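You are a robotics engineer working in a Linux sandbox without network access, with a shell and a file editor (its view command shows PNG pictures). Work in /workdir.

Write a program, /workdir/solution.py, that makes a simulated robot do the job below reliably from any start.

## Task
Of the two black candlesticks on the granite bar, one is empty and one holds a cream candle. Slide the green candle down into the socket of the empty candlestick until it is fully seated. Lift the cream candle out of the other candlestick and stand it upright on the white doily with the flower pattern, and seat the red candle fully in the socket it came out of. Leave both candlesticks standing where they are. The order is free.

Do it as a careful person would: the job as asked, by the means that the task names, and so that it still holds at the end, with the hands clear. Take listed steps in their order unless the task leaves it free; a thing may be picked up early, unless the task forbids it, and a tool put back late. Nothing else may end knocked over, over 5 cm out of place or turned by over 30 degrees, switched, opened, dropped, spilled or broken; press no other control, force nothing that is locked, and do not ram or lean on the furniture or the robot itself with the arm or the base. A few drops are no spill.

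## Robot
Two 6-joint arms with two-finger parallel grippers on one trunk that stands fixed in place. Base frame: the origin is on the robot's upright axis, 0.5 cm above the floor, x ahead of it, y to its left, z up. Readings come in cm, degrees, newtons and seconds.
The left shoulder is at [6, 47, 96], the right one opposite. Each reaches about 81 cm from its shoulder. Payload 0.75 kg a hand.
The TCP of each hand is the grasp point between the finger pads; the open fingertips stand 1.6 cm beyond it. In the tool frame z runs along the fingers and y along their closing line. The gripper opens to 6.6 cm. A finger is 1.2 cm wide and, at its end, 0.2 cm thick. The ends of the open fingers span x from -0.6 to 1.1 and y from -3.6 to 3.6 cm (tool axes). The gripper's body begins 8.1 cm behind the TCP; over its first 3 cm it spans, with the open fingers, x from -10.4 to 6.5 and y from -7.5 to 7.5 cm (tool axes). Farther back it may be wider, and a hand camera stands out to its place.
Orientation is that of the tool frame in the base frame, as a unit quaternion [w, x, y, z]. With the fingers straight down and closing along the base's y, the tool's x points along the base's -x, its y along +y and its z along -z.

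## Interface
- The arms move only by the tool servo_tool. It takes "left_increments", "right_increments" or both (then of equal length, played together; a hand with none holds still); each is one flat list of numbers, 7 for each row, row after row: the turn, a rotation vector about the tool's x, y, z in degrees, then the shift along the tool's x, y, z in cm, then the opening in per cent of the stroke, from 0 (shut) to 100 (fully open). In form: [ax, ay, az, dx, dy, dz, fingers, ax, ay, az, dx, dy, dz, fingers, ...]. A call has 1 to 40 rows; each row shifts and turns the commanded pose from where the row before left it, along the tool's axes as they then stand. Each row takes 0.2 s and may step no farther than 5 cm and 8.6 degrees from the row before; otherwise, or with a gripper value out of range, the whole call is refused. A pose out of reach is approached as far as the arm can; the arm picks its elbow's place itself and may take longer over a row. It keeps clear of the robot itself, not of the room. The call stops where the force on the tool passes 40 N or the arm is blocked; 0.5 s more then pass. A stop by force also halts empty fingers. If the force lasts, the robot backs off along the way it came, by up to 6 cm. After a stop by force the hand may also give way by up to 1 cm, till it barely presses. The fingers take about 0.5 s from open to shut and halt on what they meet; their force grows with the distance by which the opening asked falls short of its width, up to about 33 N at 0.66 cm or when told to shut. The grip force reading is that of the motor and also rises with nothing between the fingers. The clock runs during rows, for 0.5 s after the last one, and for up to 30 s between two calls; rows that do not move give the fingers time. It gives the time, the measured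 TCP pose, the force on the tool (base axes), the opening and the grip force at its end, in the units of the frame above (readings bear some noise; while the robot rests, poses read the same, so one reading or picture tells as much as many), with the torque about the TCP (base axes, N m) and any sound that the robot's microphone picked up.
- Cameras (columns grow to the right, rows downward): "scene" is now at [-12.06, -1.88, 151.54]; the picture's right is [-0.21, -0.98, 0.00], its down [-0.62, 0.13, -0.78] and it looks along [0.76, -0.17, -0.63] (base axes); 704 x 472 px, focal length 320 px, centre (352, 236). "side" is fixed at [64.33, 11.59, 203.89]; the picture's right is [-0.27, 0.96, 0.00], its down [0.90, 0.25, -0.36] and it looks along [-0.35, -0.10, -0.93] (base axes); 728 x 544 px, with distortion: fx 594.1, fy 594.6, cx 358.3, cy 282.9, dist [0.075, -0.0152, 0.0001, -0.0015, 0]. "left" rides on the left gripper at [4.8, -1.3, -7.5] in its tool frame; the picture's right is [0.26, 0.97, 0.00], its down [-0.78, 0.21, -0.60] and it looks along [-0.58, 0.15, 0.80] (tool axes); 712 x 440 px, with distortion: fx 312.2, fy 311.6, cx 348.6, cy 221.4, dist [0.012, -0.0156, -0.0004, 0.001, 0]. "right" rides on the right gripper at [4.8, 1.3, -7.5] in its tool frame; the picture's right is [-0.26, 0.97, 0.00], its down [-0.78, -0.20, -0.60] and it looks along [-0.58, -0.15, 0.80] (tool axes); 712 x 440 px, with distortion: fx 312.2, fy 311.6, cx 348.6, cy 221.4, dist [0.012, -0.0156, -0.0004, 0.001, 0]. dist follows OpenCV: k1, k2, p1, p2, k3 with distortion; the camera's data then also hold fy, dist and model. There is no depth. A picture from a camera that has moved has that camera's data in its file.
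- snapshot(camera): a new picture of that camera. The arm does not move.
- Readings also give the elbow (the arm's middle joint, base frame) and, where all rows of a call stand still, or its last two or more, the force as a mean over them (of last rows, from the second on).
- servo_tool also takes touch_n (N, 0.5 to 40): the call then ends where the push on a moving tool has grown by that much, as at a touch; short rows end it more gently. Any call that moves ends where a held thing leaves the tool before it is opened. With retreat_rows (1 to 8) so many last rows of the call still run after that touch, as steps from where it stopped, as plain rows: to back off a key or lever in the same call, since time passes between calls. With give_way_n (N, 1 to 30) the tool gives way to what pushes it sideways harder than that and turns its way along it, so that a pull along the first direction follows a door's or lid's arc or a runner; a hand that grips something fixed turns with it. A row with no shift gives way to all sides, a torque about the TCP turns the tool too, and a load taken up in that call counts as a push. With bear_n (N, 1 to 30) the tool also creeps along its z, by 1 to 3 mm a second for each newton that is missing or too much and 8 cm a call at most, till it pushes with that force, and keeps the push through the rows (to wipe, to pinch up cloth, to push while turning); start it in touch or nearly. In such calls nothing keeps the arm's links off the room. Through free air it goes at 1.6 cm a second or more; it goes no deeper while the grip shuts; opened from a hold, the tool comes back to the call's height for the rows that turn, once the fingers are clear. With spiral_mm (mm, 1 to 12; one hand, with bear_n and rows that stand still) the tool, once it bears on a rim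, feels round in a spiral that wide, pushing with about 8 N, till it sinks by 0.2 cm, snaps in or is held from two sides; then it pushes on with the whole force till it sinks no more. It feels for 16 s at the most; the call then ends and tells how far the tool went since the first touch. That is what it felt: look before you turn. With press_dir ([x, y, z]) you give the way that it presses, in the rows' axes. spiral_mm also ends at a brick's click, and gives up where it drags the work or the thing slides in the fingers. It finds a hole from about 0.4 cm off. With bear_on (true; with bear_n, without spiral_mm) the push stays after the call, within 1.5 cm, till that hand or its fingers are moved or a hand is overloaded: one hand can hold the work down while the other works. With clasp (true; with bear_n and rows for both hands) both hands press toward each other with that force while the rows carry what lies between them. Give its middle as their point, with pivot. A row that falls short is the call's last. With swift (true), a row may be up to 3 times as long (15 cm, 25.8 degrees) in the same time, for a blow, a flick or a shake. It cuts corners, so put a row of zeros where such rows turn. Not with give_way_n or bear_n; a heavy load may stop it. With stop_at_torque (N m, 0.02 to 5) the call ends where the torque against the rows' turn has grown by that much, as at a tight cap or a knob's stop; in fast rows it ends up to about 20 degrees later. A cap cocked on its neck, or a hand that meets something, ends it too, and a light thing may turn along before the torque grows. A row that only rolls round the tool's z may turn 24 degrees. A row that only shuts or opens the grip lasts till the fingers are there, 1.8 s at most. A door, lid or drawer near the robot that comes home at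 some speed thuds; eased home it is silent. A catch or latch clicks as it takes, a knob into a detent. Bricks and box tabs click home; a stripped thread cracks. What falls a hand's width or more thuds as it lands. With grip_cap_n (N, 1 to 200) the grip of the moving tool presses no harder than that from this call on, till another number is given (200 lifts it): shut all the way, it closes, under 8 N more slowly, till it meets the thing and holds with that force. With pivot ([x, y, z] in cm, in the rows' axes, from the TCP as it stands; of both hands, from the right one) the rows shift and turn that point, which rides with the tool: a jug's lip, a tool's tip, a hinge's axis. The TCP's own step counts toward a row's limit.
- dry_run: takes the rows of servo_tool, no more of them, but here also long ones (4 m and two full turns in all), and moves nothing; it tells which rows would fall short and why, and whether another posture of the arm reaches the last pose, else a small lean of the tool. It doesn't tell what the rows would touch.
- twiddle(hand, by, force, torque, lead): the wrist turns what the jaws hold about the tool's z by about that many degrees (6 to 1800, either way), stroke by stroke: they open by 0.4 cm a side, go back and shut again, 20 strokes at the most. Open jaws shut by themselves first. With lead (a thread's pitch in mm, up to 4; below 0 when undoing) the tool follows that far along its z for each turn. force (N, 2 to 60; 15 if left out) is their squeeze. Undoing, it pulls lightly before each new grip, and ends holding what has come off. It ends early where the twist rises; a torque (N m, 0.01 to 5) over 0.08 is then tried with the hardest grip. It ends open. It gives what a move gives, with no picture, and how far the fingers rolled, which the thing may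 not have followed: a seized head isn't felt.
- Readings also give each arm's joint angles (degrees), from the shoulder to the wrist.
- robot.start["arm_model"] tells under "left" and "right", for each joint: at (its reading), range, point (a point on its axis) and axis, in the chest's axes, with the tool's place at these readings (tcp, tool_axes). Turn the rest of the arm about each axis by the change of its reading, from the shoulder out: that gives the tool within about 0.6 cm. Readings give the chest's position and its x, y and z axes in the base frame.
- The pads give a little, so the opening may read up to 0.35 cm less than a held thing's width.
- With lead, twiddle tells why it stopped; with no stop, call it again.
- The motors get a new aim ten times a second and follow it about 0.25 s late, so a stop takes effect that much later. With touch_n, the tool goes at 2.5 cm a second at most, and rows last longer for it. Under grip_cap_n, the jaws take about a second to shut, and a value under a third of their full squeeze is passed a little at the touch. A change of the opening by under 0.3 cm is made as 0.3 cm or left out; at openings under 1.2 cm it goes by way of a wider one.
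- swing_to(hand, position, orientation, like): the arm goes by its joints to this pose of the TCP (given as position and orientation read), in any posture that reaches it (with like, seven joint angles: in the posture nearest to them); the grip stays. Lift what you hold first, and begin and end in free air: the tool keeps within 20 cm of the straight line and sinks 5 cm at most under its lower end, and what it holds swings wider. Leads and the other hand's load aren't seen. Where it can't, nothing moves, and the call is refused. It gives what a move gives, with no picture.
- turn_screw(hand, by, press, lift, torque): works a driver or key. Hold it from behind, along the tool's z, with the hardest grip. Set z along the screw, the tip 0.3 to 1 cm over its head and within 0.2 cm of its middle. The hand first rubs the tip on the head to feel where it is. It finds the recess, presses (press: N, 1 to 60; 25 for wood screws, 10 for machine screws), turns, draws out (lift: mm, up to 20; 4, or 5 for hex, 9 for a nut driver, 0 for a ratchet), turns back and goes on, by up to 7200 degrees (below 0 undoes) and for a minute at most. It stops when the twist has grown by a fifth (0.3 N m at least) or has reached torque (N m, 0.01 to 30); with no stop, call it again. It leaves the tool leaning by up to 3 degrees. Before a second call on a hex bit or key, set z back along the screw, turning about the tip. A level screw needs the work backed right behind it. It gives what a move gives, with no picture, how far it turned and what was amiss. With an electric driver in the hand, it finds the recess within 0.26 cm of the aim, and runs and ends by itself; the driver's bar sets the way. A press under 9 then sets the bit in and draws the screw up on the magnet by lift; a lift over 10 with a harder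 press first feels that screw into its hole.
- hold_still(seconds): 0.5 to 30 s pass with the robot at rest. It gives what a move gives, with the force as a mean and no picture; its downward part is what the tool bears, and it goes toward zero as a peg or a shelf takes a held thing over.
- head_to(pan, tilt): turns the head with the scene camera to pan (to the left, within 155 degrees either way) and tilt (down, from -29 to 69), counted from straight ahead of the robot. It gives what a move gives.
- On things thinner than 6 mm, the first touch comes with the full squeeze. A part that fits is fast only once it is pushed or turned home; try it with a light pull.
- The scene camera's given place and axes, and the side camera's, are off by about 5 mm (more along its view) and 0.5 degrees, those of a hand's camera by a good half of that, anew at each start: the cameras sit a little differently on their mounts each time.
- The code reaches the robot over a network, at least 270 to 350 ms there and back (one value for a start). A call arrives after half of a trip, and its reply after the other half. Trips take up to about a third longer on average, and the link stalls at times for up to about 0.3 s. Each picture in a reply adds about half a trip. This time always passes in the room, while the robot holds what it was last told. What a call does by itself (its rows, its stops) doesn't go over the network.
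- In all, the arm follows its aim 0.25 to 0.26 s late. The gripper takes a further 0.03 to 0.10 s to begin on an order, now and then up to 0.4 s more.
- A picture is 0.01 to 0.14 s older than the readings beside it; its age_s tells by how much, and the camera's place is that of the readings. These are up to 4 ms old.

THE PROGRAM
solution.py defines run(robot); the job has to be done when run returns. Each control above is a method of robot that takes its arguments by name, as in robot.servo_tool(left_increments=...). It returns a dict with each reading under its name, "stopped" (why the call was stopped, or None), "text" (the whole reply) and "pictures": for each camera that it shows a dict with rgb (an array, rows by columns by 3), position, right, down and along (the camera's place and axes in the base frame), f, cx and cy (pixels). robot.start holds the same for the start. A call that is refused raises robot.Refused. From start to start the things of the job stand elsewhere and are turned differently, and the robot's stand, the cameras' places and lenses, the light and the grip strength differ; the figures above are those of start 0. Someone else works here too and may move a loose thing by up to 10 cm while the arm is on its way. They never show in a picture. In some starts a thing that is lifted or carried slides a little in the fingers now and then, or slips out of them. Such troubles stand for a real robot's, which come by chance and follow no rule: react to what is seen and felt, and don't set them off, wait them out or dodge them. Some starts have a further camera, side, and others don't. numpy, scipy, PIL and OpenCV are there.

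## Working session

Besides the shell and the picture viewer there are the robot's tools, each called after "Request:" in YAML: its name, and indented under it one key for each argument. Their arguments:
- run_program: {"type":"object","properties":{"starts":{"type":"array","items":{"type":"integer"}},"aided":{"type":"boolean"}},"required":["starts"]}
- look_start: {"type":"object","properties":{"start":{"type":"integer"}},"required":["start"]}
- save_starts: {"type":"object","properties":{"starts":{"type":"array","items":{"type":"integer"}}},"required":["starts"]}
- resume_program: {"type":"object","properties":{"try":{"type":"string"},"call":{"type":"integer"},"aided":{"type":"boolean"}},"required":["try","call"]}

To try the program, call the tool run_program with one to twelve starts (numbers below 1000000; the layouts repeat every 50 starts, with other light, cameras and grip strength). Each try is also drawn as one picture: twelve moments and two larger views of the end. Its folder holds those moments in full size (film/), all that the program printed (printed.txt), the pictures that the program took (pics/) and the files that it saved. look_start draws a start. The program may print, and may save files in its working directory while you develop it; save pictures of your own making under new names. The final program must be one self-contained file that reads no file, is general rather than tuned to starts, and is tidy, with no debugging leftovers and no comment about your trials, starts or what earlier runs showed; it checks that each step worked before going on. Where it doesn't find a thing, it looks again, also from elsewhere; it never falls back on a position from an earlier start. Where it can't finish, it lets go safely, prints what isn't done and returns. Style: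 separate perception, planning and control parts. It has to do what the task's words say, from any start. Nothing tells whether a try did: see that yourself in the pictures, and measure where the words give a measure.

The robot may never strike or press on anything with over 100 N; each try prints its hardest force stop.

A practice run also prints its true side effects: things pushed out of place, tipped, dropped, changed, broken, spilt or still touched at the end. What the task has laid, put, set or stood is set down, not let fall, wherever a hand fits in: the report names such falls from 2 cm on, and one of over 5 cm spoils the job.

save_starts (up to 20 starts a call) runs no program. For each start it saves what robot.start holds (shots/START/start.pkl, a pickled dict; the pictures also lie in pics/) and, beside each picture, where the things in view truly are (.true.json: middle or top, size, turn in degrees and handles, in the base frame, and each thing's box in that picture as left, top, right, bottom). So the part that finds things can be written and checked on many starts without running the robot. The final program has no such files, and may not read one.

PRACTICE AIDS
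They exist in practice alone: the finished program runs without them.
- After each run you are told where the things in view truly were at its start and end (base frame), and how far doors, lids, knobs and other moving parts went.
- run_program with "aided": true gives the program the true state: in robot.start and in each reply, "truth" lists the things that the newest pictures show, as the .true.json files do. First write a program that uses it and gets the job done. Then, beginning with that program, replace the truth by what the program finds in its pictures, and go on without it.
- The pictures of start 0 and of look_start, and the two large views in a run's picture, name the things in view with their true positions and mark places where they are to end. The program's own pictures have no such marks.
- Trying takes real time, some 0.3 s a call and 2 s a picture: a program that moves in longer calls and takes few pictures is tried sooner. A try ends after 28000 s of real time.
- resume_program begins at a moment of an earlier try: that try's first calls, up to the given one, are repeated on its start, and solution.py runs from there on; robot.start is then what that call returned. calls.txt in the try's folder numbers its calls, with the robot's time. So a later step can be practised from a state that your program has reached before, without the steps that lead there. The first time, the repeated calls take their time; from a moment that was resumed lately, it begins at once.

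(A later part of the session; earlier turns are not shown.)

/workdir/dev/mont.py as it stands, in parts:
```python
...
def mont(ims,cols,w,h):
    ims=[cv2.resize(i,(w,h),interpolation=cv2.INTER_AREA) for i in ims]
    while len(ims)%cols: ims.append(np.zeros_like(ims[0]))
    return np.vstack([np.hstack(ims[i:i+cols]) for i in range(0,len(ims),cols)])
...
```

View /workdir/dev/m.png

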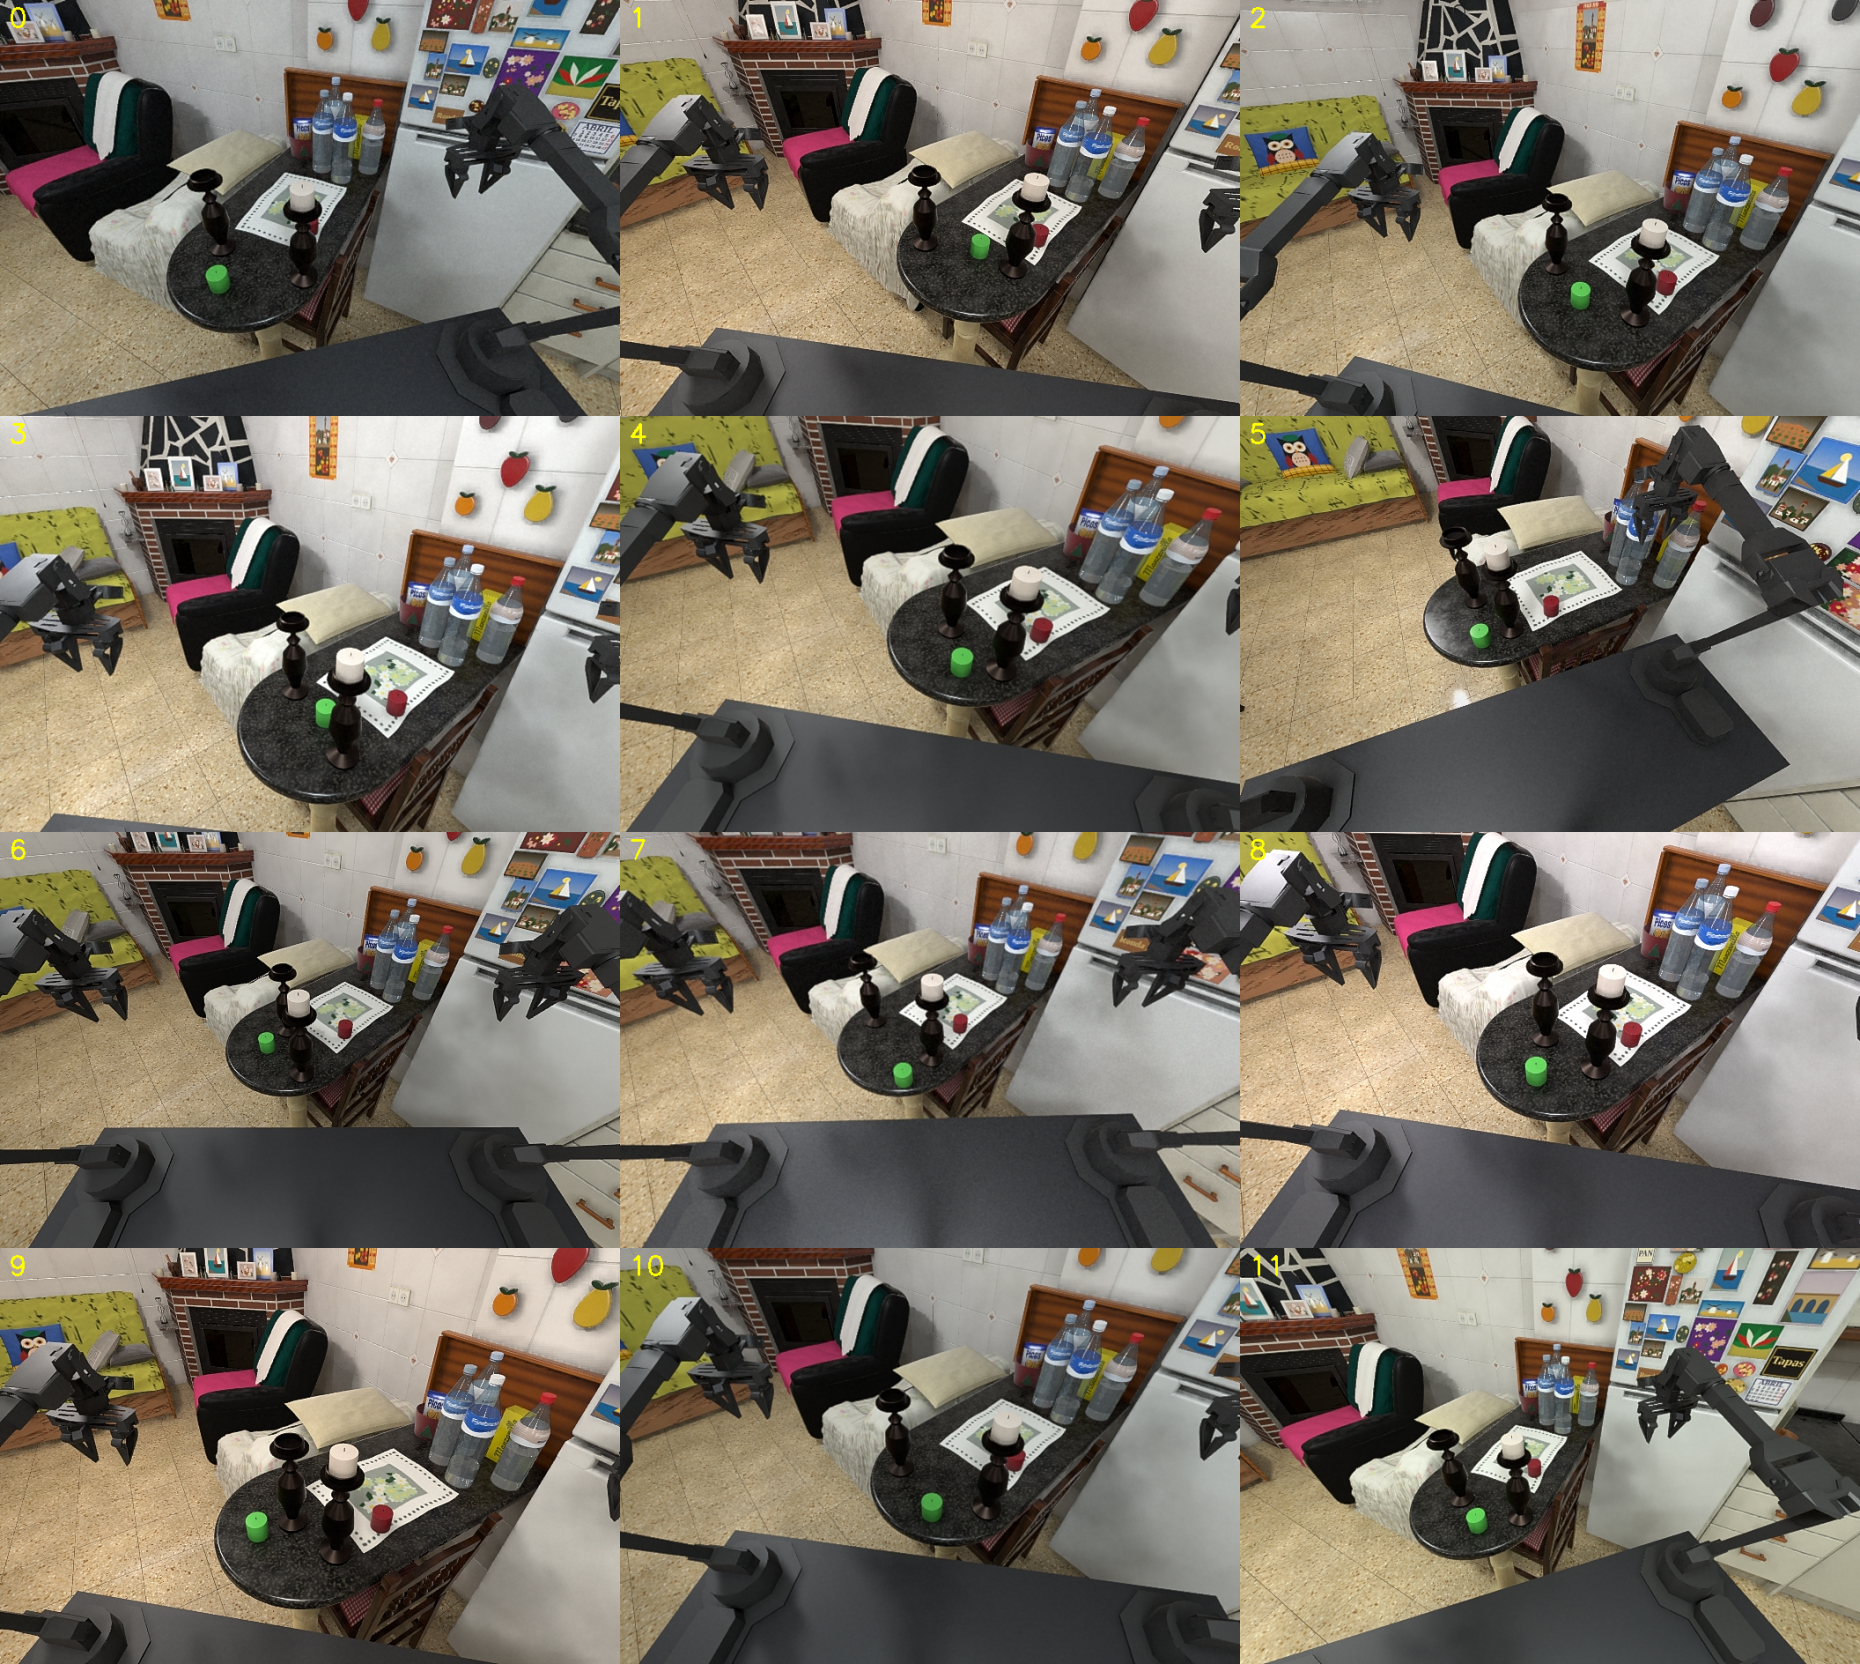

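```bash
cd /workdir; cat > dev/truth.py <<'E'
import json,pickle,glob,numpy as np
def load(s):
    st=pickle.load(open(f'/workdir/shots/{s}/start.pkl','rb'))
    th=json.load(open(f'/workdir/shots/{s}/pics/000_scene.true.json'))['things']
    T=dict(green=np.array(th[0]['centre']),E=np.array(th[1]['top']),cream=np.array(th[2]['centre']),doily=np.array(th[3]['centre']),corners=np.array(th[3]['own_corners']),red=np.array(th[4]['centre']),F=np.array(th[5]['top']),z=th[0]['foot_top_z'][0],all=th)
    return st,T
if __name__=='__main__':
  for s in range(40):
    st,T=load(s)
    d=lambda a,b:np.linalg.norm(T[a][:2]-T[b][:2])
    L=np.array([6,47]);R=np.array([6,-47])
    c=T['corners'];yaw=np.degrees(np.arctan2(*(c[1]-c[0])[1::-1]))
    print(s,'side' in st['pictures'],'z',T['z'],'yaw %.0f'%yaw,'G',T['green'][:2],'E',T['E'][:2],'F',T['F'][:2],'R',T['red'][:2],'D',T['doily'][:2],'GE %.0f GF %.0f EF %.0f RF %.0f RE %.0f'%(d('green','E'),d('green','F'),d('E','F'),d('red','F'),d('red','E')),'| L: G %.0f E %.0f F %.0f'%tuple(np.linalg.norm(T[k][:2]-L) for k in ['green','E','F']),'R: G %.0f F %.0f R %.0f D %.0f'%tuple(np.linalg.norm(T[k][:2]-R) for k in ['green','F','red','doily']))
E
python3 dev/truth.py; python3 - <<'E'
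import sys; sys.path.insert(0,'/workdir/dev')
from truth import *; from mont import mont; import cv2
ims=[]
for s in range(12):
    st,T=load(s)
    if 'side' in st['pictures']:
        p=st['pictures']['side']; print(s,p['position'],p['f'],p['rgb'].shape)
        ims.append(p['rgb'][:,:,::-1].copy())
cv2.imwrite('/workdir/dev/m.png',mont(ims,4,480,360))
E
```

```text
0 True z 86.5 yaw -35 G [38.5 12.2] E [52.7 11.6] F [ 36.3 -10.7] R [ 54.  -16.5] D [ 68.4 -14. ] GE 14 GF 23 EF 28 RF 19 RE 28 | L: G 48 E 59 F 65 R: G 68 F 47 R 57 D 71
1 True z 87.4 yaw -35 G [49.2 -5.9] E [51.  11.1] F [ 44.2 -15.7] R [ 56.5 -24.3] D [ 70.9 -21.8] GE 17 GF 11 EF 28 RF 15 RE 36 | L: G 68 E 58 F 73 R: G 60 F 49 R 55 D 70
2 True z 86.1 yaw -37 G [45.2  6.6] E [57.9 16.3] F [43.9 -8.9] R [ 55.8 -18. ] D [ 70.3 -16.1] GE 16 GF 16 EF 29 RF 15 RE 34 | L: G 56 E 60 F 68 R: G 66 F 54 R 58 D 71
3 True z 86.6 yaw -42 G [45.8  2.3] E [56. 12.] F [35.2 -2.5] R [ 51.1 -17.4] D [ 65.7 -16.8] GE 14 GF 12 EF 25 RF 22 RE 30 | L: G 60 E 61 F 57 R: G 63 F 53 R 54 D 67
4 True z 87.6 yaw -47 G [34.4  0.7] E [48.4  4.9] F [35.8 -9.7] R [ 49.6 -20.6] D [ 64.2 -21.3] GE 15 GF 10 EF 19 RF 18 RE 26 | L: G 54 E 60 F 64 R: G 56 F 48 R 51 D 64
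5 True z 86.6 yaw -80 G [34.9  1.7] E [53.2  0.6] F [36.3 -7.9] R [ 39.  -22.7] D [ 50.9 -31.1] GE 18 GF 10 EF 19 RF 15 RE 27 | L: G 54 E 66 F 63 R: G 57 F 49 R 41 D 48
6 True z 87.0 yaw -45 G [45.8 15.5] E [55.   8.8] F [34.4  2.9] R [ 52.8 -13. ] D [ 67.4 -13. ] GE 11 GF 17 EF 21 RF 24 RE 22 | L: G 51 E 62 F 52 R: G 74 F 57 R 58 D 70
7 True z 86.2 yaw -43 G [29.   7.1] E [56.1 19.2] F [37.5 -1.8] R [ 51.  -12.6] D [ 65.6 -12.2] GE 30 GF 12 EF 28 RF 17 RE 32 | L: G 46 E 57 F 58 R: G 59 F 55 R 57 D 69
8 True z 86.4 yaw -38 G [33.1 12.4] E [47.8 12.5] F [38.7 -2.8] R [ 50.5 -12.1] D [ 65.  -10.4] GE 15 GF 16 EF 18 RF 15 RE 25 | L: G 44 E 54 F 60 R: G 65 F 55 R 57 D 69
9 True z 88.0 yaw -47 G [37.3 21.6] E [42.8 13.6] F [35.1  1.2] R [45.3 -9.9] D [ 59.8 -10.6] GE 10 GF 21 EF 15 RF 15 RE 24 | L: G 40 E 50 F 54 R: G 75 F 56 R 54 D 65
10 True z 87.2 yaw -36 G [28.1  6.9] E [43.2 18.8] F [31.7 -7.8] R [ 49.1 -16.2] D [ 63.5 -13.9] GE 19 GF 15 EF 29 RF 19 RE 35 | L: G 46 E 47 F 61 R: G 58 F 47 R 53 D 66
11 True z 87.6 yaw -38 G [36.5  4.8] E [49.5  9.4] F [36.1 -8.5] R [ 54.8 -17.8] D [ 69.3 -16.2] GE 14 GF 13 EF 22 RF 21 RE 28 | L: G 52 E 57 F 63 R: G 60 F 49 R 57 D 70
12 True z 87.8 yaw -39 G [38.7  3.7] E [46.8 10.5] F [36.7 -8.3] R [ 52.5 -18.4] D [ 67. -17.] GE 11 GF 12 EF 21 RF 19 RE 29 | L: G 54 E 55 F 63 R: G 60 F 49 R 55 D 68
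13 True z 87.5 yaw -47 G [30.2 -1.6] E [40.9  7.6] F [ 37.2 -11.2] R [ 47.4 -22.2] D [ 62.  -22.9] GE 14 GF 12 EF 19 RF 15 RE 31 | L: G 54 E 53 F 66 R: G 51 F 47 R 48 D 61
14 True z 86.7 yaw -35 G [40.7 10.7] E [52.9 11.3] F [ 41.  -10.5] R [ 55.7 -19.4] D [ 70.1 -17. ] GE 12 GF 21 EF 25 RF 17 RE 31 | L: G 50 E 59 F 67 R: G 67 F 51 R 57 D 71
15 True z 86.8 yaw -81 G [36.9  4.1] E [56.9 -2.9] F [37.5 -6.8] R [ 41.3 -24.8] D [ 53.1 -33.4] GE 21 GF 11 EF 20 RF 18 RE 27 | L: G 53 E 71 F 62 R: G 60 F 51 R 42 D 49
16 True z 86.8 yaw -42 G [37.8  6.1] E [52.6 12.5] F [30.2  0.7] R [ 50.2 -17.8] D [ 64.8 -17.1] GE 16 GF 9 EF 25 RF 27 RE 30 | L: G 52 E 58 F 52 R: G 62 F 53 R 53 D 66
17 True z 86.9 yaw -47 G [43.3  4.2] E [54.7 -3.2] F [43.5 -8.9] R [ 51.6 -24.9] D [ 66.2 -25.5] GE 14 GF 13 EF 13 RF 18 RE 22 | L: G 57 E 70 F 67 R: G 63 F 53 R 51 D 64
18 True z 87.7 yaw -44 G [43.1 12.5] E [58.6 14.1] F [36.2 -6.1] R [ 51.1 -19.8] D [ 65.7 -19.7] GE 16 GF 20 EF 30 RF 20 RE 35 | L: G 51 E 62 F 61 R: G 70 F 51 R 53 D 66
19 True z 86.5 yaw -45 G [45.8  7.4] E [63.2 12.2] F [46.4 -8.7] R [ 57.  -19.3] D [ 71.6 -19.3] GE 18 GF 16 EF 27 RF 15 RE 32 | L: G 56 E 67 F 69 R: G 67 F 56 R 58 D 71
20 True z 87.9 yaw -42 G [43.2  9.8] E [56.2 15.2] F [40.1 -0.1] R [ 53.4 -16.8] D [ 68.  -16.1] GE 14 GF 10 EF 22 RF 21 RE 32 | L: G 53 E 59 F 58 R: G 68 F 58 R 56 D 69
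21 True z 86.7 yaw -38 G [37.9  4. ] E [56.  14.1] F [43.3 -8.3] R [ 55.2 -17.5] D [ 69.7 -15.7] GE 21 GF 13 EF 26 RF 15 RE 32 | L: G 54 E 60 F 67 R: G 60 F 54 R 57 D 71
22 True z 86.9 yaw -38 G [36.1 -6.2] E [49.   5.4] F [ 43.1 -17.6] R [ 54.9 -26.9] D [ 69.4 -25.1] GE 17 GF 13 EF 24 RF 15 RE 33 | L: G 61 E 60 F 74 R: G 51 F 47 R 53 D 67
23 True z 87.3 yaw -47 G [37.1  4.9] E [50.2 12.3] F [41.1 -5.1] R [ 52.  -18.7] D [ 66.6 -19.4] GE 15 GF 11 EF 20 RF 17 RE 31 | L: G 52 E 56 F 63 R: G 61 F 55 R 54 D 67
24 True z 86.2 yaw -40 G [25.1  9.5] E [43.1 26.7] F [39.3 10.7] R [47.4 -5.4] D [61.9 -4.2] GE 25 GF 14 EF 16 RF 18 RE 32 | L: G 42 E 42 F 49 R: G 60 F 67 R 59 D 70
25 True z 86.8 yaw -39 G [31.1  7.1] E [50.6 23. ] F [43.   1.3] R [ 52.7 -12.6] D [ 67.2 -11.3] GE 25 GF 13 EF 23 RF 17 RE 36 | L: G 47 E 51 F 59 R: G 60 F 61 R 58 D 71
26 True z 87.6 yaw -43 G [28.6  6. ] E [42.1 15.7] F [38.  -3.2] R [ 48.8 -13.6] D [ 63.4 -13.2] GE 17 GF 13 EF 19 RF 15 RE 30 | L: G 47 E 48 F 60 R: G 58 F 54 R 54 D 67
27 True z 86.2 yaw -80 G [39.9  5.3] E [58.2  3.9] F [46.  -5.4] R [ 47.2 -21.9] D [ 59.  -30.4] GE 18 GF 12 EF 15 RF 17 RE 28 | L: G 54 E 68 F 66 R: G 62 F 58 R 48 D 56
28 True z 86.0 yaw -35 G [40.7 10.4] E [54.8 19.3] F [32.8  2.9] R [ 52.4 -14.2] D [ 66.8 -11.8] GE 17 GF 11 EF 27 RF 26 RE 34 | L: G 50 E 56 F 52 R: G 67 F 57 R 57 D 70
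29 True z 86.8 yaw -39 G [39.8 -0.2] E [48.9 10. ] F [33.8 -6.4] R [ 48.7 -18.7] D [ 63.2 -17.2] GE 14 GF 9 EF 22 RF 19 RE 29 | L: G 58 E 57 F 60 R: G 58 F 49 R 51 D 64
30 True z 87.3 yaw -46 G [29.4  7.4] E [46.  18.9] F [35.  -2.6] R [ 45.4 -13.4] D [ 60.  -13.8] GE 20 GF 11 EF 24 RF 15 RE 32 | L: G 46 E 49 F 57 R: G 59 F 53 R 52 D 63
31 True z 86.7 yaw -37 G [32.4  8.4] E [45.1 15. ] F [33.6 -5.7] R [ 50.2 -13.5] D [ 64.6 -11.4] GE 14 GF 14 EF 24 RF 18 RE 29 | L: G 47 E 51 F 59 R: G 61 F 50 R 55 D 69
32 True z 86.3 yaw -39 G [40.1  4.2] E [58.5 15.5] F [31.8 -6.6] R [ 51.5 -16.9] D [ 66.  -15.5] GE 22 GF 14 EF 35 RF 22 RE 33 | L: G 55 E 61 F 59 R: G 62 F 48 R 55 D 68
33 True z 87.2 yaw -38 G [30.4 -6.4] E [51.7 11.4] F [40.8 -9.5] R [ 52.6 -18.8] D [ 67.1 -17. ] GE 28 GF 11 EF 24 RF 15 RE 30 | L: G 59 E 58 F 66 R: G 47 F 51 R 54 D 68
34 True z 86.6 yaw -46 G [41.1  5.2] E [55.   5.9] F [46.9 -8.9] R [ 57.3 -19.8] D [ 71.9 -20.2] GE 14 GF 15 EF 17 RF 15 RE 26 | L: G 55 E 64 F 69 R: G 63 F 56 R 58 D 71
35 True z 87.7 yaw -38 G [33.6  4.2] E [59.4 18. ] F [42.4 -5.5] R [ 54.1 -17.6] D [ 68.6 -15.8] GE 29 GF 13 EF 29 RF 17 RE 36 | L: G 51 E 61 F 64 R: G 58 F 55 R 56 D 70
36 True z 86.1 yaw -41 G [44.2 15.9] E [58.1 17.6] F [39.7 -1.2] R [ 53.2 -15.7] D [ 67.8 -14.6] GE 14 GF 18 EF 26 RF 20 RE 34 | L: G 49 E 60 F 59 R: G 74 F 57 R 57 D 70
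37 True z 87.3 yaw -46 G [48.5  9.9] E [59.2 20.4] F [41.9 -3.2] R [ 52.2 -14.1] D [ 66.8 -14.5] GE 15 GF 15 EF 29 RF 15 RE 35 | L: G 56 E 59 F 62 R: G 71 F 57 R 57 D 69
38 True z 87.3 yaw -40 G [33.1 13.5] E [44.8 21.5] F [33.8 -2.9] R [ 51.2 -11.4] D [ 65.8 -10.2] GE 14 GF 16 EF 27 RF 19 RE 34 | L: G 43 E 46 F 57 R: G 66 F 52 R 58 D 70
39 True z 86.8 yaw -45 G [38.8 11.7] E [52. 14.] F [37.8 -5.4] R [ 48.4 -16.1] D [ 63.  -16.2] GE 13 GF 17 EF 24 RF 15 RE 30 | L: G 48 E 57 F 61 R: G 67 F 52 R 52 D 65
0 [ 64.33  11.59 203.89] 594.1 (544, 728, 3)
1 [ 65.59  -0.91 208.86] 598.9 (544, 728, 3)
2 [ 40.4   12.15 208.71] 739.8 (544, 728, 3)
3 [ 43.91   6.15 207.27] 709.5 (544, 728, 3)
4 [ 10.07   8.42 207.88] 714.1 (544, 728, 3)
5 [ 45.55  20.74 204.84] 739.8 (544, 728, 3)
6 [  2.07 -19.18 203.58] 665.9 (544, 728, 3)
7 [ -4.91   2.34 200.88] 569.8 (544, 728, 3)
8 [  2.24 -10.1  202.83] 581.9 (544, 728, 3)
9 [ 57.37  15.13 203.32] 731.4 (544, 728, 3)
10 [  7.31  12.63 205.09] 697.6 (544, 728, 3)
11 [ 61.46  -3.41 206.9 ] 614.1 (544, 728, 3)
```

View /workdir/dev/m.png

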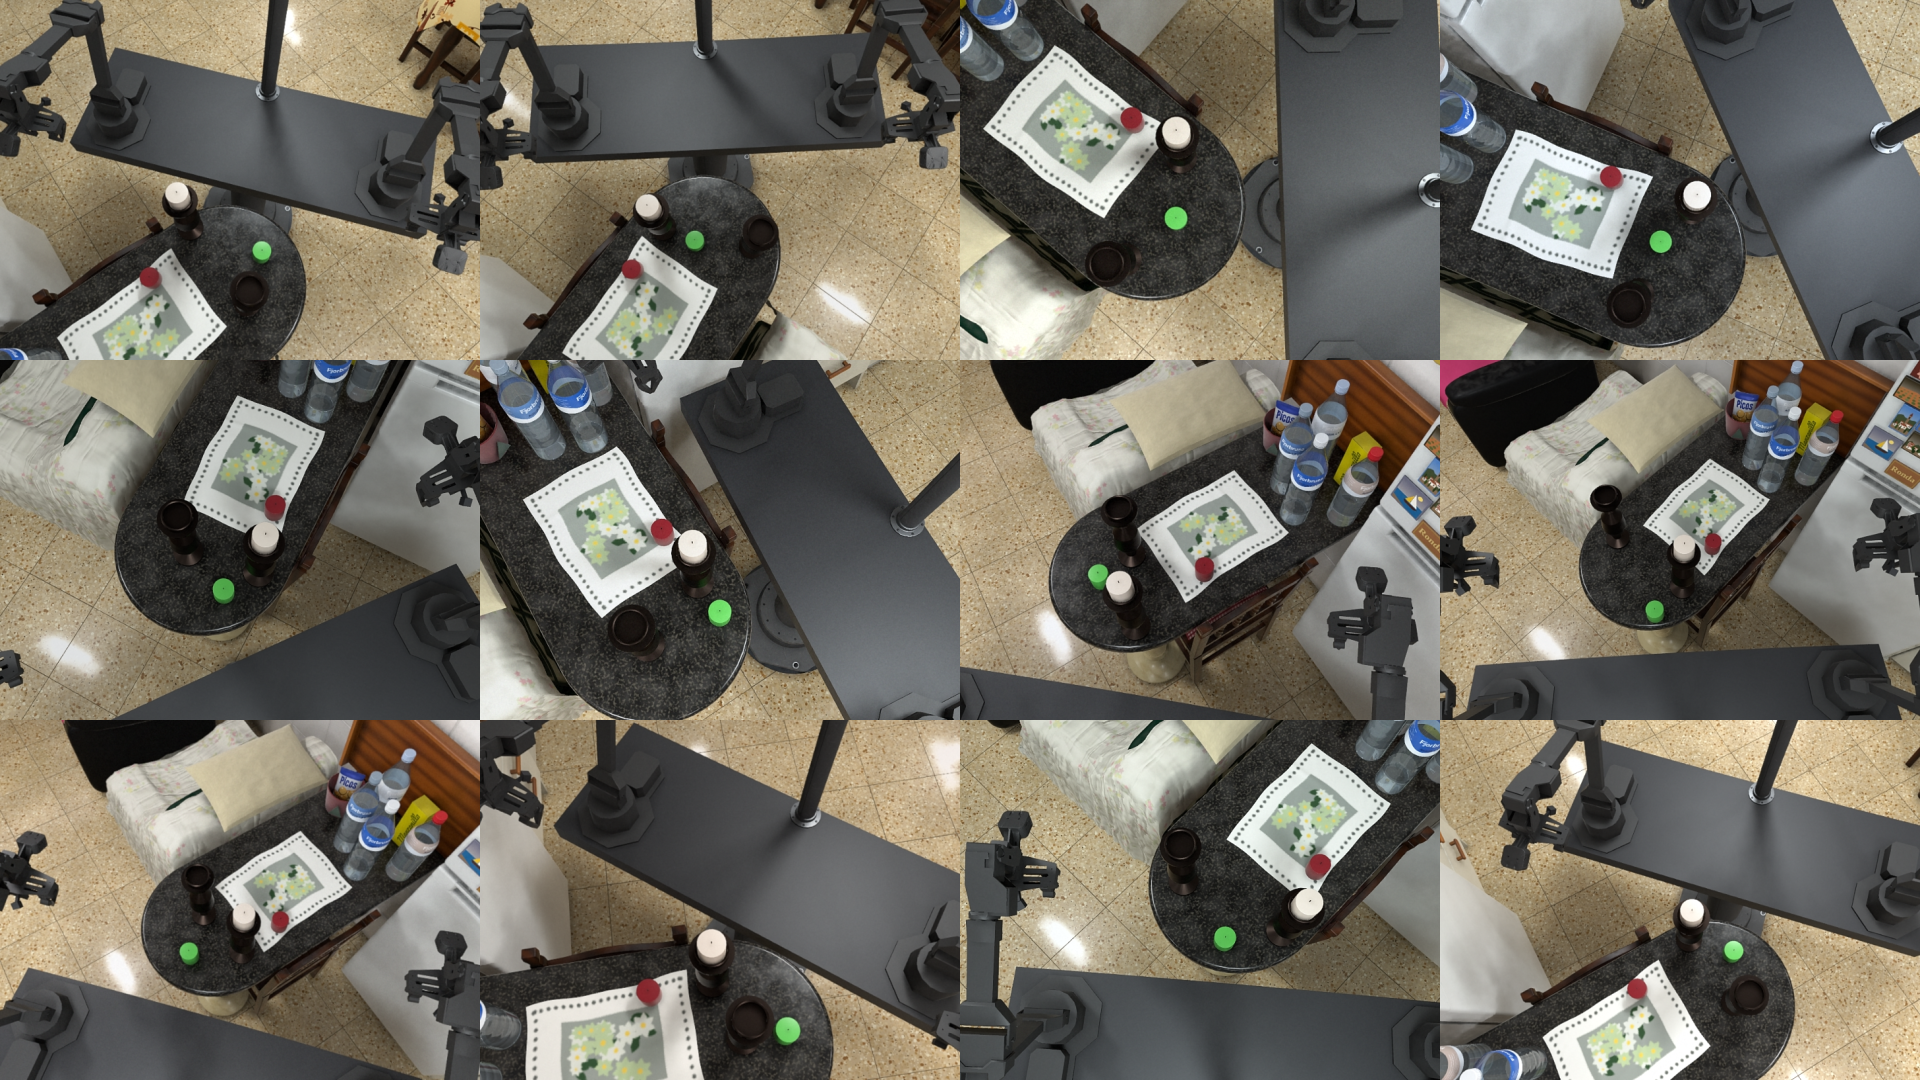

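```bash
cd /workdir; cat > dev/cam.py <<'E'
import numpy as np
def project(p,X):
    X=np.asarray(X,float); R=np.array([p['right'],p['down'],p['along']]); c=(X-np.array(p['position']))@R.T
    x=c[...,0]/c[...,2]; y=c[...,1]/c[...,2]
    if 'dist' in p:
        k1,k2,p1,p2,k3=p['dist']; r2=x*x+y*y; g=1+k1*r2+k2*r2**2+k3*r2**3
        x,y=x*g+2*p1*x*y+p2*(r2+2*x*x),y*g+p1*(r2+2*y*y)+2*p2*x*y
    return np.stack([p['f']*x+p['cx'],p.get('fy',p['f'])*y+p['cy']],-1)
E
python3 - <<'E'
import sys; sys.path.insert(0,'/workdir/dev')
from truth import *; from mont import mont; from cam import *; import cv2
ims=[]
for s,c,k in [(9,'scene','E'),(9,'scene','F'),(3,'scene','F'),(4,'scene','E'),(5,'side','E'),(5,'side','F'),(9,'side','E'),(4,'side','E')]:
    st,T=load(s); p=st['pictures'][c]
    u,v=project(p,T[k]-[0,0,10]).astype(int)
    im=cv2.getRectSubPix(p['rgb'][:,:,::-1].copy(),(110,150),(float(u),float(v)))
    im=(255*(im/255.)**0.6).astype(np.uint8)
    ims.append(cv2.resize(im,None,fx=4,fy=4,interpolation=cv2.INTER_CUBIC))
cv2.imwrite('/workdir/dev/m.png',mont(ims,4,440,600))
for s in range(40):
    st,T=load(s)
    print(s,[(c,p.get('model'),p['f'],p['cx'],p['cy']) for c,p in st['pictures'].items()]) if s<4 else None
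names={}
for s in range(40):
    st,T=load(s); c=T['corners']; ex=(c[1]-c[0])[:2]; ex/=np.linalg.norm(ex); ey=np.array([-ex[1],ex[0]])
    for t in T['all']:
        P=np.array(t.get('centre',t.get('top'))); d=P[:2]-T['doily'][:2]
        if 'magnet' in t['name'] and t['name']!='flower magnet': continue
        names.setdefault(t['name'],[]).append((round(d@ex,1),round(d@ey,1),round(P[2]-T['z'],1),str(t.get('size'))))
for n,v in names.items():
    v=sorted(set((round(a),round(b),round(c),d) for a,b,c,d in v))
    print(n,[x[:3] for x in v] if 'cand' in n else v)
E
```

```text
0 [('scene', None, 319.8, 352.0, 236.0), ('right', 'radial', 312.2, 348.6, 221.4), ('left', 'radial', 312.2, 348.6, 221.4), ('side', 'radial', 594.1, 358.3, 282.9)]
1 [('scene', None, 318.1, 352.0, 236.0), ('right', 'radial', 312.2, 348.6, 221.4), ('left', 'radial', 312.2, 348.6, 221.4), ('side', 'radial', 598.9, 358.3, 282.9)]
2 [('scene', None, 318.9, 352.0, 236.0), ('right', 'radial', 312.2, 348.6, 221.4), ('left', 'radial', 312.2, 348.6, 221.4), ('side', 'radial', 739.8, 358.3, 282.9)]
3 [('scene', None, 335.9, 352.0, 236.0), ('right', 'radial', 312.2, 348.6, 221.4), ('left', 'radial', 312.2, 348.6, 221.4), ('side', 'radial', 709.5, 358.3, 282.9)]
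votive candle [(-41, -4, 3), (-40, -11, 3), (-40, -10, 3), (-40, -9, 3), (-40, -6, 3), (-40, -5, 3), (-40, -3, 3), (-40, 4, 3), (-40, 6, 3), (-39, -4, 3), (-39, -2, 3), (-39, 5, 3), (-39, 7, 3), (-38, -13, 3), (-38, -10, 3), (-38, -10, 28), (-38, -6, 3), (-38, -5, 3), (-38, -3, 3), (-38, 8, 3), (-37, -13, 3), (-37, -9, 3), (-37, -4, 3), (-37, 1, 3), (-37, 3, 3), (-36, -14, 3), (-36, -8, 3), (-36, -8, 28), (-36, -7, 3), (-36, -1, 3), (-36, 2, 3), (-35, -12, 28), (-35, -10, 3), (-35, -2, 3), (-35, 5, 3), (-34, 3, 3), (-32, -15, 28), (-32, -10, 28), (-32, -1, 3), (-31, -15, 28), (-31, -11, 28), (-31, -7, 28), (-30, -10, 28), (-30, -8, 28), (-30, 4, 3), (-29, -15, 28), (-29, -14, 28), (-29, -12, 28), (-29, -11, 28), (-29, -2, 3), (-28, -16, 28), (-28, -14, 28), (-28, -13, 28), (-28, -12, 28), (-28, -11, 28), (-28, -9, 28), (-28, -5, 28), (-28, 1, 3), (-27, -9, 28), (-27, -8, 28), (-27, -6, 28), (-27, -3, 28), (-27, 1, 3), (-26, -10, 28), (-25, -10, 28), (-10, -10, 3)]
candlestick socket [(-38, -10, 25), (-37, 5, 25), (-36, -8, 25), (-36, 11, 25), (-36, 15, 25), (-35, -12, 25), (-35, 6, 25), (-35, 12, 25), (-35, 16, 25), (-34, 5, 25), (-34, 9, 25), (-34, 12, 25), (-33, 9, 25), (-33, 12, 25), (-32, -15, 25), (-32, -10, 25), (-31, -15, 25), (-31, -11, 25), (-31, -7, 25), (-31, 8, 25), (-31, 10, 25), (-30, -10, 25), (-30, -8, 25), (-30, 6, 25), (-30, 8, 25), (-30, 13, 25), (-30, 15, 25), (-30, 19, 25), (-29, -15, 25), (-29, -14, 25), (-29, -12, 25), (-29, -11, 25), (-29, 4, 25), (-29, 14, 25), (-29, 15, 25), (-29, 18, 25), (-29, 19, 25), (-28, -16, 25), (-28, -14, 25), (-28, -13, 25), (-28, -12, 25), (-28, -11, 25), (-28, -9, 25), (-28, -5, 25), (-28, 8, 25), (-28, 12, 25), (-28, 16, 25), (-28, 17, 25), (-28, 18, 25), (-28, 21, 25), (-27, -9, 25), (-27, -8, 25), (-27, -6, 25), (-27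, -3, 25), (-26, -10, 25), (-26, 15, 25), (-25, -10, 25), (-25, 19, 25), (-24, 7, 25)]
lace doily [(0, 0, 0, 'None')]
candlestick [(-36, 11, 13), (-36, 15, 13), (-35, 6, 13), (-35, 16, 13), (-34, 9, 13), (-34, 12, 13), (-33, 9, 13), (-33, 12, 13), (-31, -15, 13), (-31, 10, 13), (-30, -10, 13), (-30, 15, 13), (-30, 19, 13), (-29, -14, 13), (-29, -12, 13), (-29, 4, 13), (-29, 14, 13), (-28, -16, 13), (-28, -13, 13), (-28, -12, 13), (-28, 8, 13), (-28, 18, 13), (-28, 21, 13), (-25, -10, 13)]
flower magnet [(25, -58, 30, '[15.1, 6.1, 0.4]'), (25, -58, 36, '[10.3, 4.4, 0.4]'), (25, -58, 45, '[11.6, 12.4, 0.4]')]
freezer door [(28, -58, 52, 'None')]
lid [(24, -10, 34, '[3.2, 3.2, 1.6]'), (28, 0, 32, '[3.2, 3.2, 1.6]'), (35, -19, 29, '[3.2, 3.2, 1.6]')]
water bottle [(24, -10, 17, '[8.6, 8.6, 34.3]'), (35, -19, 15, '[8.6, 8.6, 29.8]')]
```

View /workdir/dev/m.png

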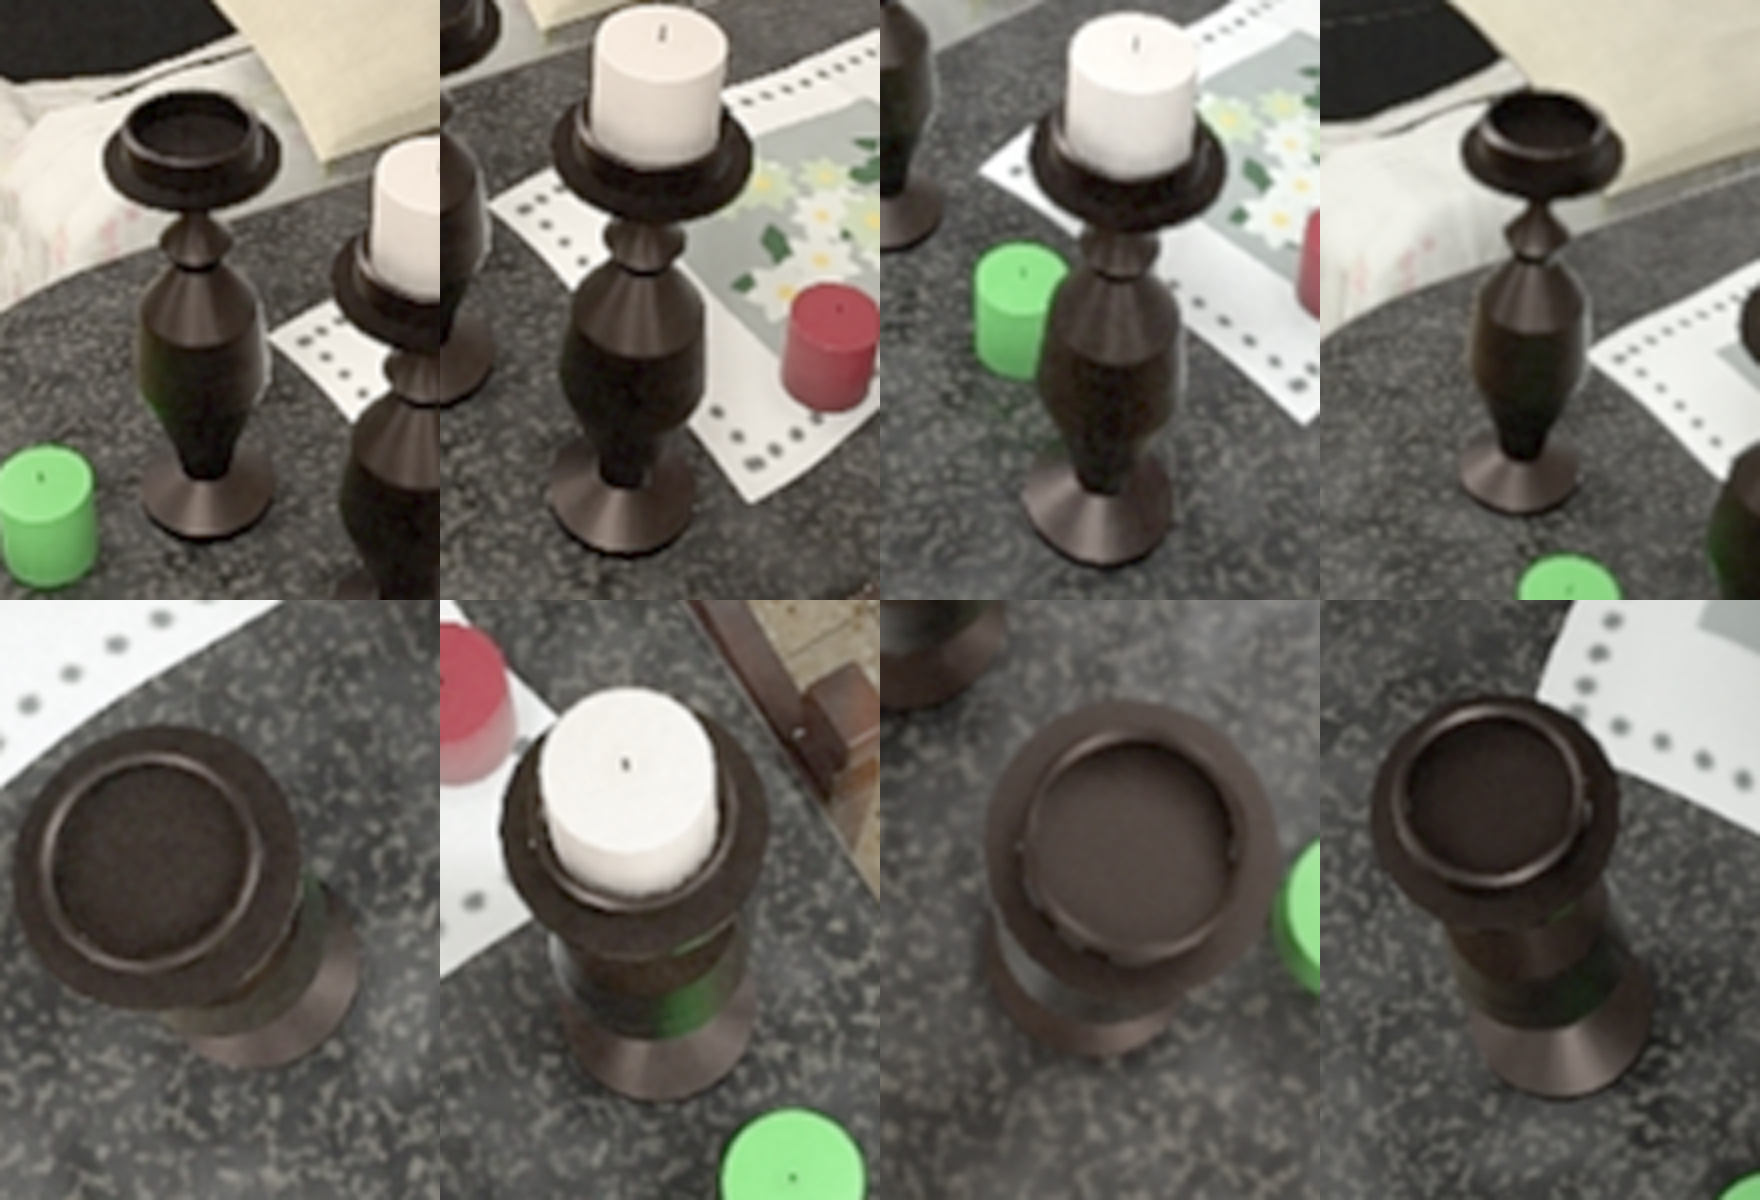

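```bash
cd /workdir; cat > solution.py <<'E'
import numpy as np, pickle, time
from scipy.spatial.transform import Rotation as Rot
LOG=[]
def keep(tag,r):
    LOG.append((tag,r)); pickle.dump(LOG,open('log.pkl','wb')); return r
def pose(r,h):
    q=r[h+'_orientation']; return np.array(r[h+'_position']),Rot.from_quat([q[1],q[2],q[3],q[0]]).as_matrix()
def frame(az,pitch):
    a,p=np.radians([az,pitch]); z=np.array([np.cos(a)*np.cos(p),np.sin(a)*np.cos(p),-np.sin(p)]); y=np.array([-np.sin(a),np.cos(a),0]); return np.column_stack([np.cross(y,z),y,z])
def rows(p0,R0,p1,R1,g,step=2.5,turn=6):
    rv=Rot.from_matrix(R0.T@R1).as_rotvec(); n=max(1,int(np.ceil(max(np.linalg.norm(p1-p0)/step,np.degrees(np.linalg.norm(rv))/turn))))
    out=[];R=R0
    for i in range(n):
        out+=list(np.degrees(rv/n))+list(R.T@(p1-p0)/n)+[g]; R=R@Rot.from_rotvec(rv/n).as_matrix()
    return [float(x) for x in out]
def run(robot):
    r=keep('start',robot.start); h='left'
    th=r['truth']; print(type(th), str(th)[:600])
    def go(p1,R1,g=100,tag='',**k):
        nonlocal r
        p0,R0=pose(r,h); t=time.time()
        r=keep(tag,robot.servo_tool(**{h+'_increments':rows(p0,R0,np.array(p1,float),R1,g,**k)}))
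        p,R=pose(r,h)
        print(tag,'clock',r['clock'],'asked',np.round(p1-p0,2),'went',np.round(p-p0,2),'rot err',np.round(np.degrees(Rot.from_matrix(R@R1.T).as_rotvec()),2),r['stopped'],list(r.get('pictures',{})),'F',r[h+'_wrist_force'],'q',r[h+'_joint angles'],'real %.1f'%(time.time()-t))
    for i in range(3):
        go(*pose(r,h),tag='still')
    print(r['text']); print(r.keys())
    go(np.array([28,32,118]),frame(-35,40),tag='big')
    for i in range(3):
        go(*pose(r,h),tag='still')
    for d in [[.1,0,0]]*3+[[-.1,0,0]]*3+[[0,.2,0]]*3+[[0,-.2,0]]*3+[[0,0,.2]]*3+[[0,0,-.2]]*3+[[1,0,0],[-1,0,0],[0,1,0],[0,-1,0],[0,0,1],[0,0,-1]]:
        p,R=pose(r,h); go(p+d,R,tag='small')
    for c in ['left','scene','side']:
        s=keep('snap',robot.snapshot(camera=c))
    print(s['text']); print(s.keys())
    d=robot.dry_run(left_increments=[0,0,0,0,0,30,100,0,0,0,0,0,50,100]); print(d)
    s=keep('head',robot.head_to(pan=0,tilt=40)); print(s['text'],list(s['pictures']))
E
```

```text
(no output)
```

Request:
run_program:
  starts: [0]
  aided: true

```text
start 0: the program ran to its end; ended at 38 s after 36 calls; force stops 0; side effects: none; picture: runs/003_start0/film.png
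truly, at the start (base frame, cm): votive candle middle [38.5, 12.2, 89.2], turned -164.0 degrees; candlestick socket top [52.7, 11.6, 111.6], turned 58.0 degrees; votive candle middle [36.3, -10.7, 114.4], turned 125.0 degrees; lace doily middle [68.4, -14.0, 86.5], its own corners [[43.9, -14.4, 86.5], [75.2, -36.2, 86.6], [91.9, -13.9, 86.5], [60.6, 7.9, 86.5]], 100% lying open; votive candle middle [54.0, -16.5, 89.3], turned -39.0 degrees; candlestick socket top [36.3, -10.7, 111.6], turned 125.0 degrees; round magnet middle [60.7, -69.7, 121.7], turned -129.0 degrees; souvenir magnet middle [65.2, -64.4, 117.3], turned -129.0 degrees; candlestick middle [36.3, -10.7, 99.8], turned 125.0 degrees; village magnet middle [65.8, -63.6, 126.8], turned -129.0 degrees; round magnet middle [60.6, -69.7, 132.4], turned -129.0 degrees; flower magnet middle [55.8, -76.1, 131.3], turned -129.0 degrees; village magnet middle [70.9, -57.4, 122.0], turned -129.0 degrees; round magnet middle [47.8, -85.7, 117.8], turned -129.0 degrees; village magnet middle [65.2, -64.4, 133.9], turned -129.0 degrees; round magnet middle [47.2, -86.4, 123.8], turned -129.0 degrees
truly, at the end (base frame, cm): votive candle middle [38.5, 12.2, 89.2], turned -164.0 degrees; candlestick socket top [52.7, 11.6, 111.6], turned 58.0 degrees; votive candle middle [36.3, -10.7, 114.4], turned 125.0 degrees; lace doily middle [68.4, -14.0, 86.5], its own corners [[43.9, -14.4, 86.5], [75.2, -36.2, 86.6], [91.9, -13.9, 86.5], [60.6, 7.9, 86.5]], 100% lying open; votive candle middle [54.0, -16.5, 89.3], turned -39.0 degrees; candlestick socket top [36.3, -10.7, 111.6], turned 125.0 degrees; candlestick middle [52.7, 11.6, 99.8], turned 58.0 degrees; round magnet middle [60.7, -69.7, 121.7], turned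 -129.0 degrees; flower magnet middle [55.8, -76.0, 116.5], turned -129.0 degrees; souvenir magnet middle [65.2, -64.4, 117.3], turned -129.0 degrees; flower magnet middle [56.0, -75.8, 122.4], turned -129.0 degrees; candlestick middle [36.3, -10.7, 99.8], turned 125.0 degrees; village magnet middle [65.8, -63.6, 126.8], turned -129.0 degrees; round magnet middle [60.6, -69.7, 132.4], turned -129.0 degrees; flower magnet middle [55.8, -76.1, 131.3], turned -129.0 degrees; village magnet middle [70.9, -57.4, 122.0], turned -129.0 degrees
 [[43.9, -14.4, 86.5], [75.2, -36.2, 86.6], [91.9, -13.9, 86.5], [60.6, 7.9, 86.5]], 'lies_open': 1.0}, {'name': 'votive candle', 'centre': [54.0, -16.5, 89.3], 'size': [5.4, 5.4, 5.5], 'yaw': -39.0, 'tilt': 0, 'foot_top_z': [86.5, 92.1]}, {'name': 'candlestick socket', 'top': [36.3, -10.7, 111.6], 'size': [6.0, 6.0], 'yaw': 125.0}, {'name': 'candlestick', 'centre': [52.7, 11.6, 99.8], 'size': [9.0, 9.0, 26.6], 'yaw': 58.0, 'tilt': 0, 'foot_top_z': [86.5, 113.1]}, {'name': 'round magnet', 'centre': [60.7, -69.7, 121.7], 'size': [4.2, 3.7, 0.8], 'yaw': -129.0, 'tilt': 90, 'foot_top_z': [119.9, 123.6]}, {'name': 'flower magnet', 'centre': [55.8, -76.0, 116.5], 'size': [15.1, 6.1, 0.4], 'yaw': -129.0, 'tilt': 90, 'foot_top_z': [113.5, 119.6]}, {'name': 'souvenir magnet', 'centre': [65.2, -64.4, 117.3], 'size': [8.5, 5.4, 0.4], 'yaw': -129.0, 'tilt': 90, 'foot_top_z': [114.5, 120.0]}, {'name': 'candlestick', 'centre': [36.3, -10.7, 99.8], 'size': [9.0, 9.0, 26.6], 'yaw': 125.0, 'tilt': 0, 'foot_top_z': [86.5, 113.1]}, {'name': 'village magnet', 'centre': [65.8, -63.6, 126.8], 'size': [7.4, 5.9, 0.4], 'yaw': -129.0, 'tilt': 90, 'foot_top_z': [123.9, 129.8]}, {'name': 'round magnet', 'centre': [60.6, -69.7, 132.4], 'size': [3.8, 5.3, 0.8], 'yaw':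 -129.0, 'tilt': 90, 'foot_top_z': [129.7, 135.0]}, {'name': 'flower magnet', 'centre': [55.8, -76.1, 131.3], 'size': [11.6, 12.4, 0.4], 'yaw': -129.0, 'tilt': 90, 'foot_top_z': [125.1, 137.6]}, {'name': 'village magnet', 'centre': [70.9, -57.4, 122.0], 'size': [8.1, 7.4, 0.4], 'yaw': -129.0, 'tilt': 90, 'foot_top_z': [118.3, 125.7]}, {'name': 'round magnet', 'centre': [47.8, -85.7, 117.8], 'size': [7.7, 5.6, 0.8], 'yaw': -129.0, 'tilt': 90, 'foot_top_z': [115.1, 120.6]}], 'pictures': {}}
clock: 38.2
left_position: [27.99, 32.11, 118.07]
left_orientation: [0.403, 0.274, 0.864, -0.125]
left_wrist_force: [1.3, -1.7, 9.5]
left_wrist_torque: [0.26, 0.31, 0.03]
left_grip_width: 6.61
left_finger_force: 0.1
left_joint angles: [33.4, -45.3, 0.0, 116.6, 1.2, 58.8, -1.9]
left_elbow: [-8.3, 56.39, 121.29]
right_position: [30.05, -46.97, 115.79]
right_orientation: [-0.004, 0.002, 1.0, 0.001]
right_wrist_force: [-0.8, -1.1, -1.4]
right_wrist_torque: [0.04, -0.3, 0.01]
right_grip_width: 6.61
right_finger_force: 0.1
right_joint angles: [0.0, -19.2, 0.0, 90.9, 0.1, 108.9, 0.1]
right_elbow: [1.7, -47.0, 126.3]
chest position: [0.0, -0.0, 96.0]
chest axes: [[1.0, 0.0, 0.0], [0.0, 1.0, 0.0], [0.0, 0.0, 1.0]]
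head pan, tilt: [0.0, 40.0] []
```

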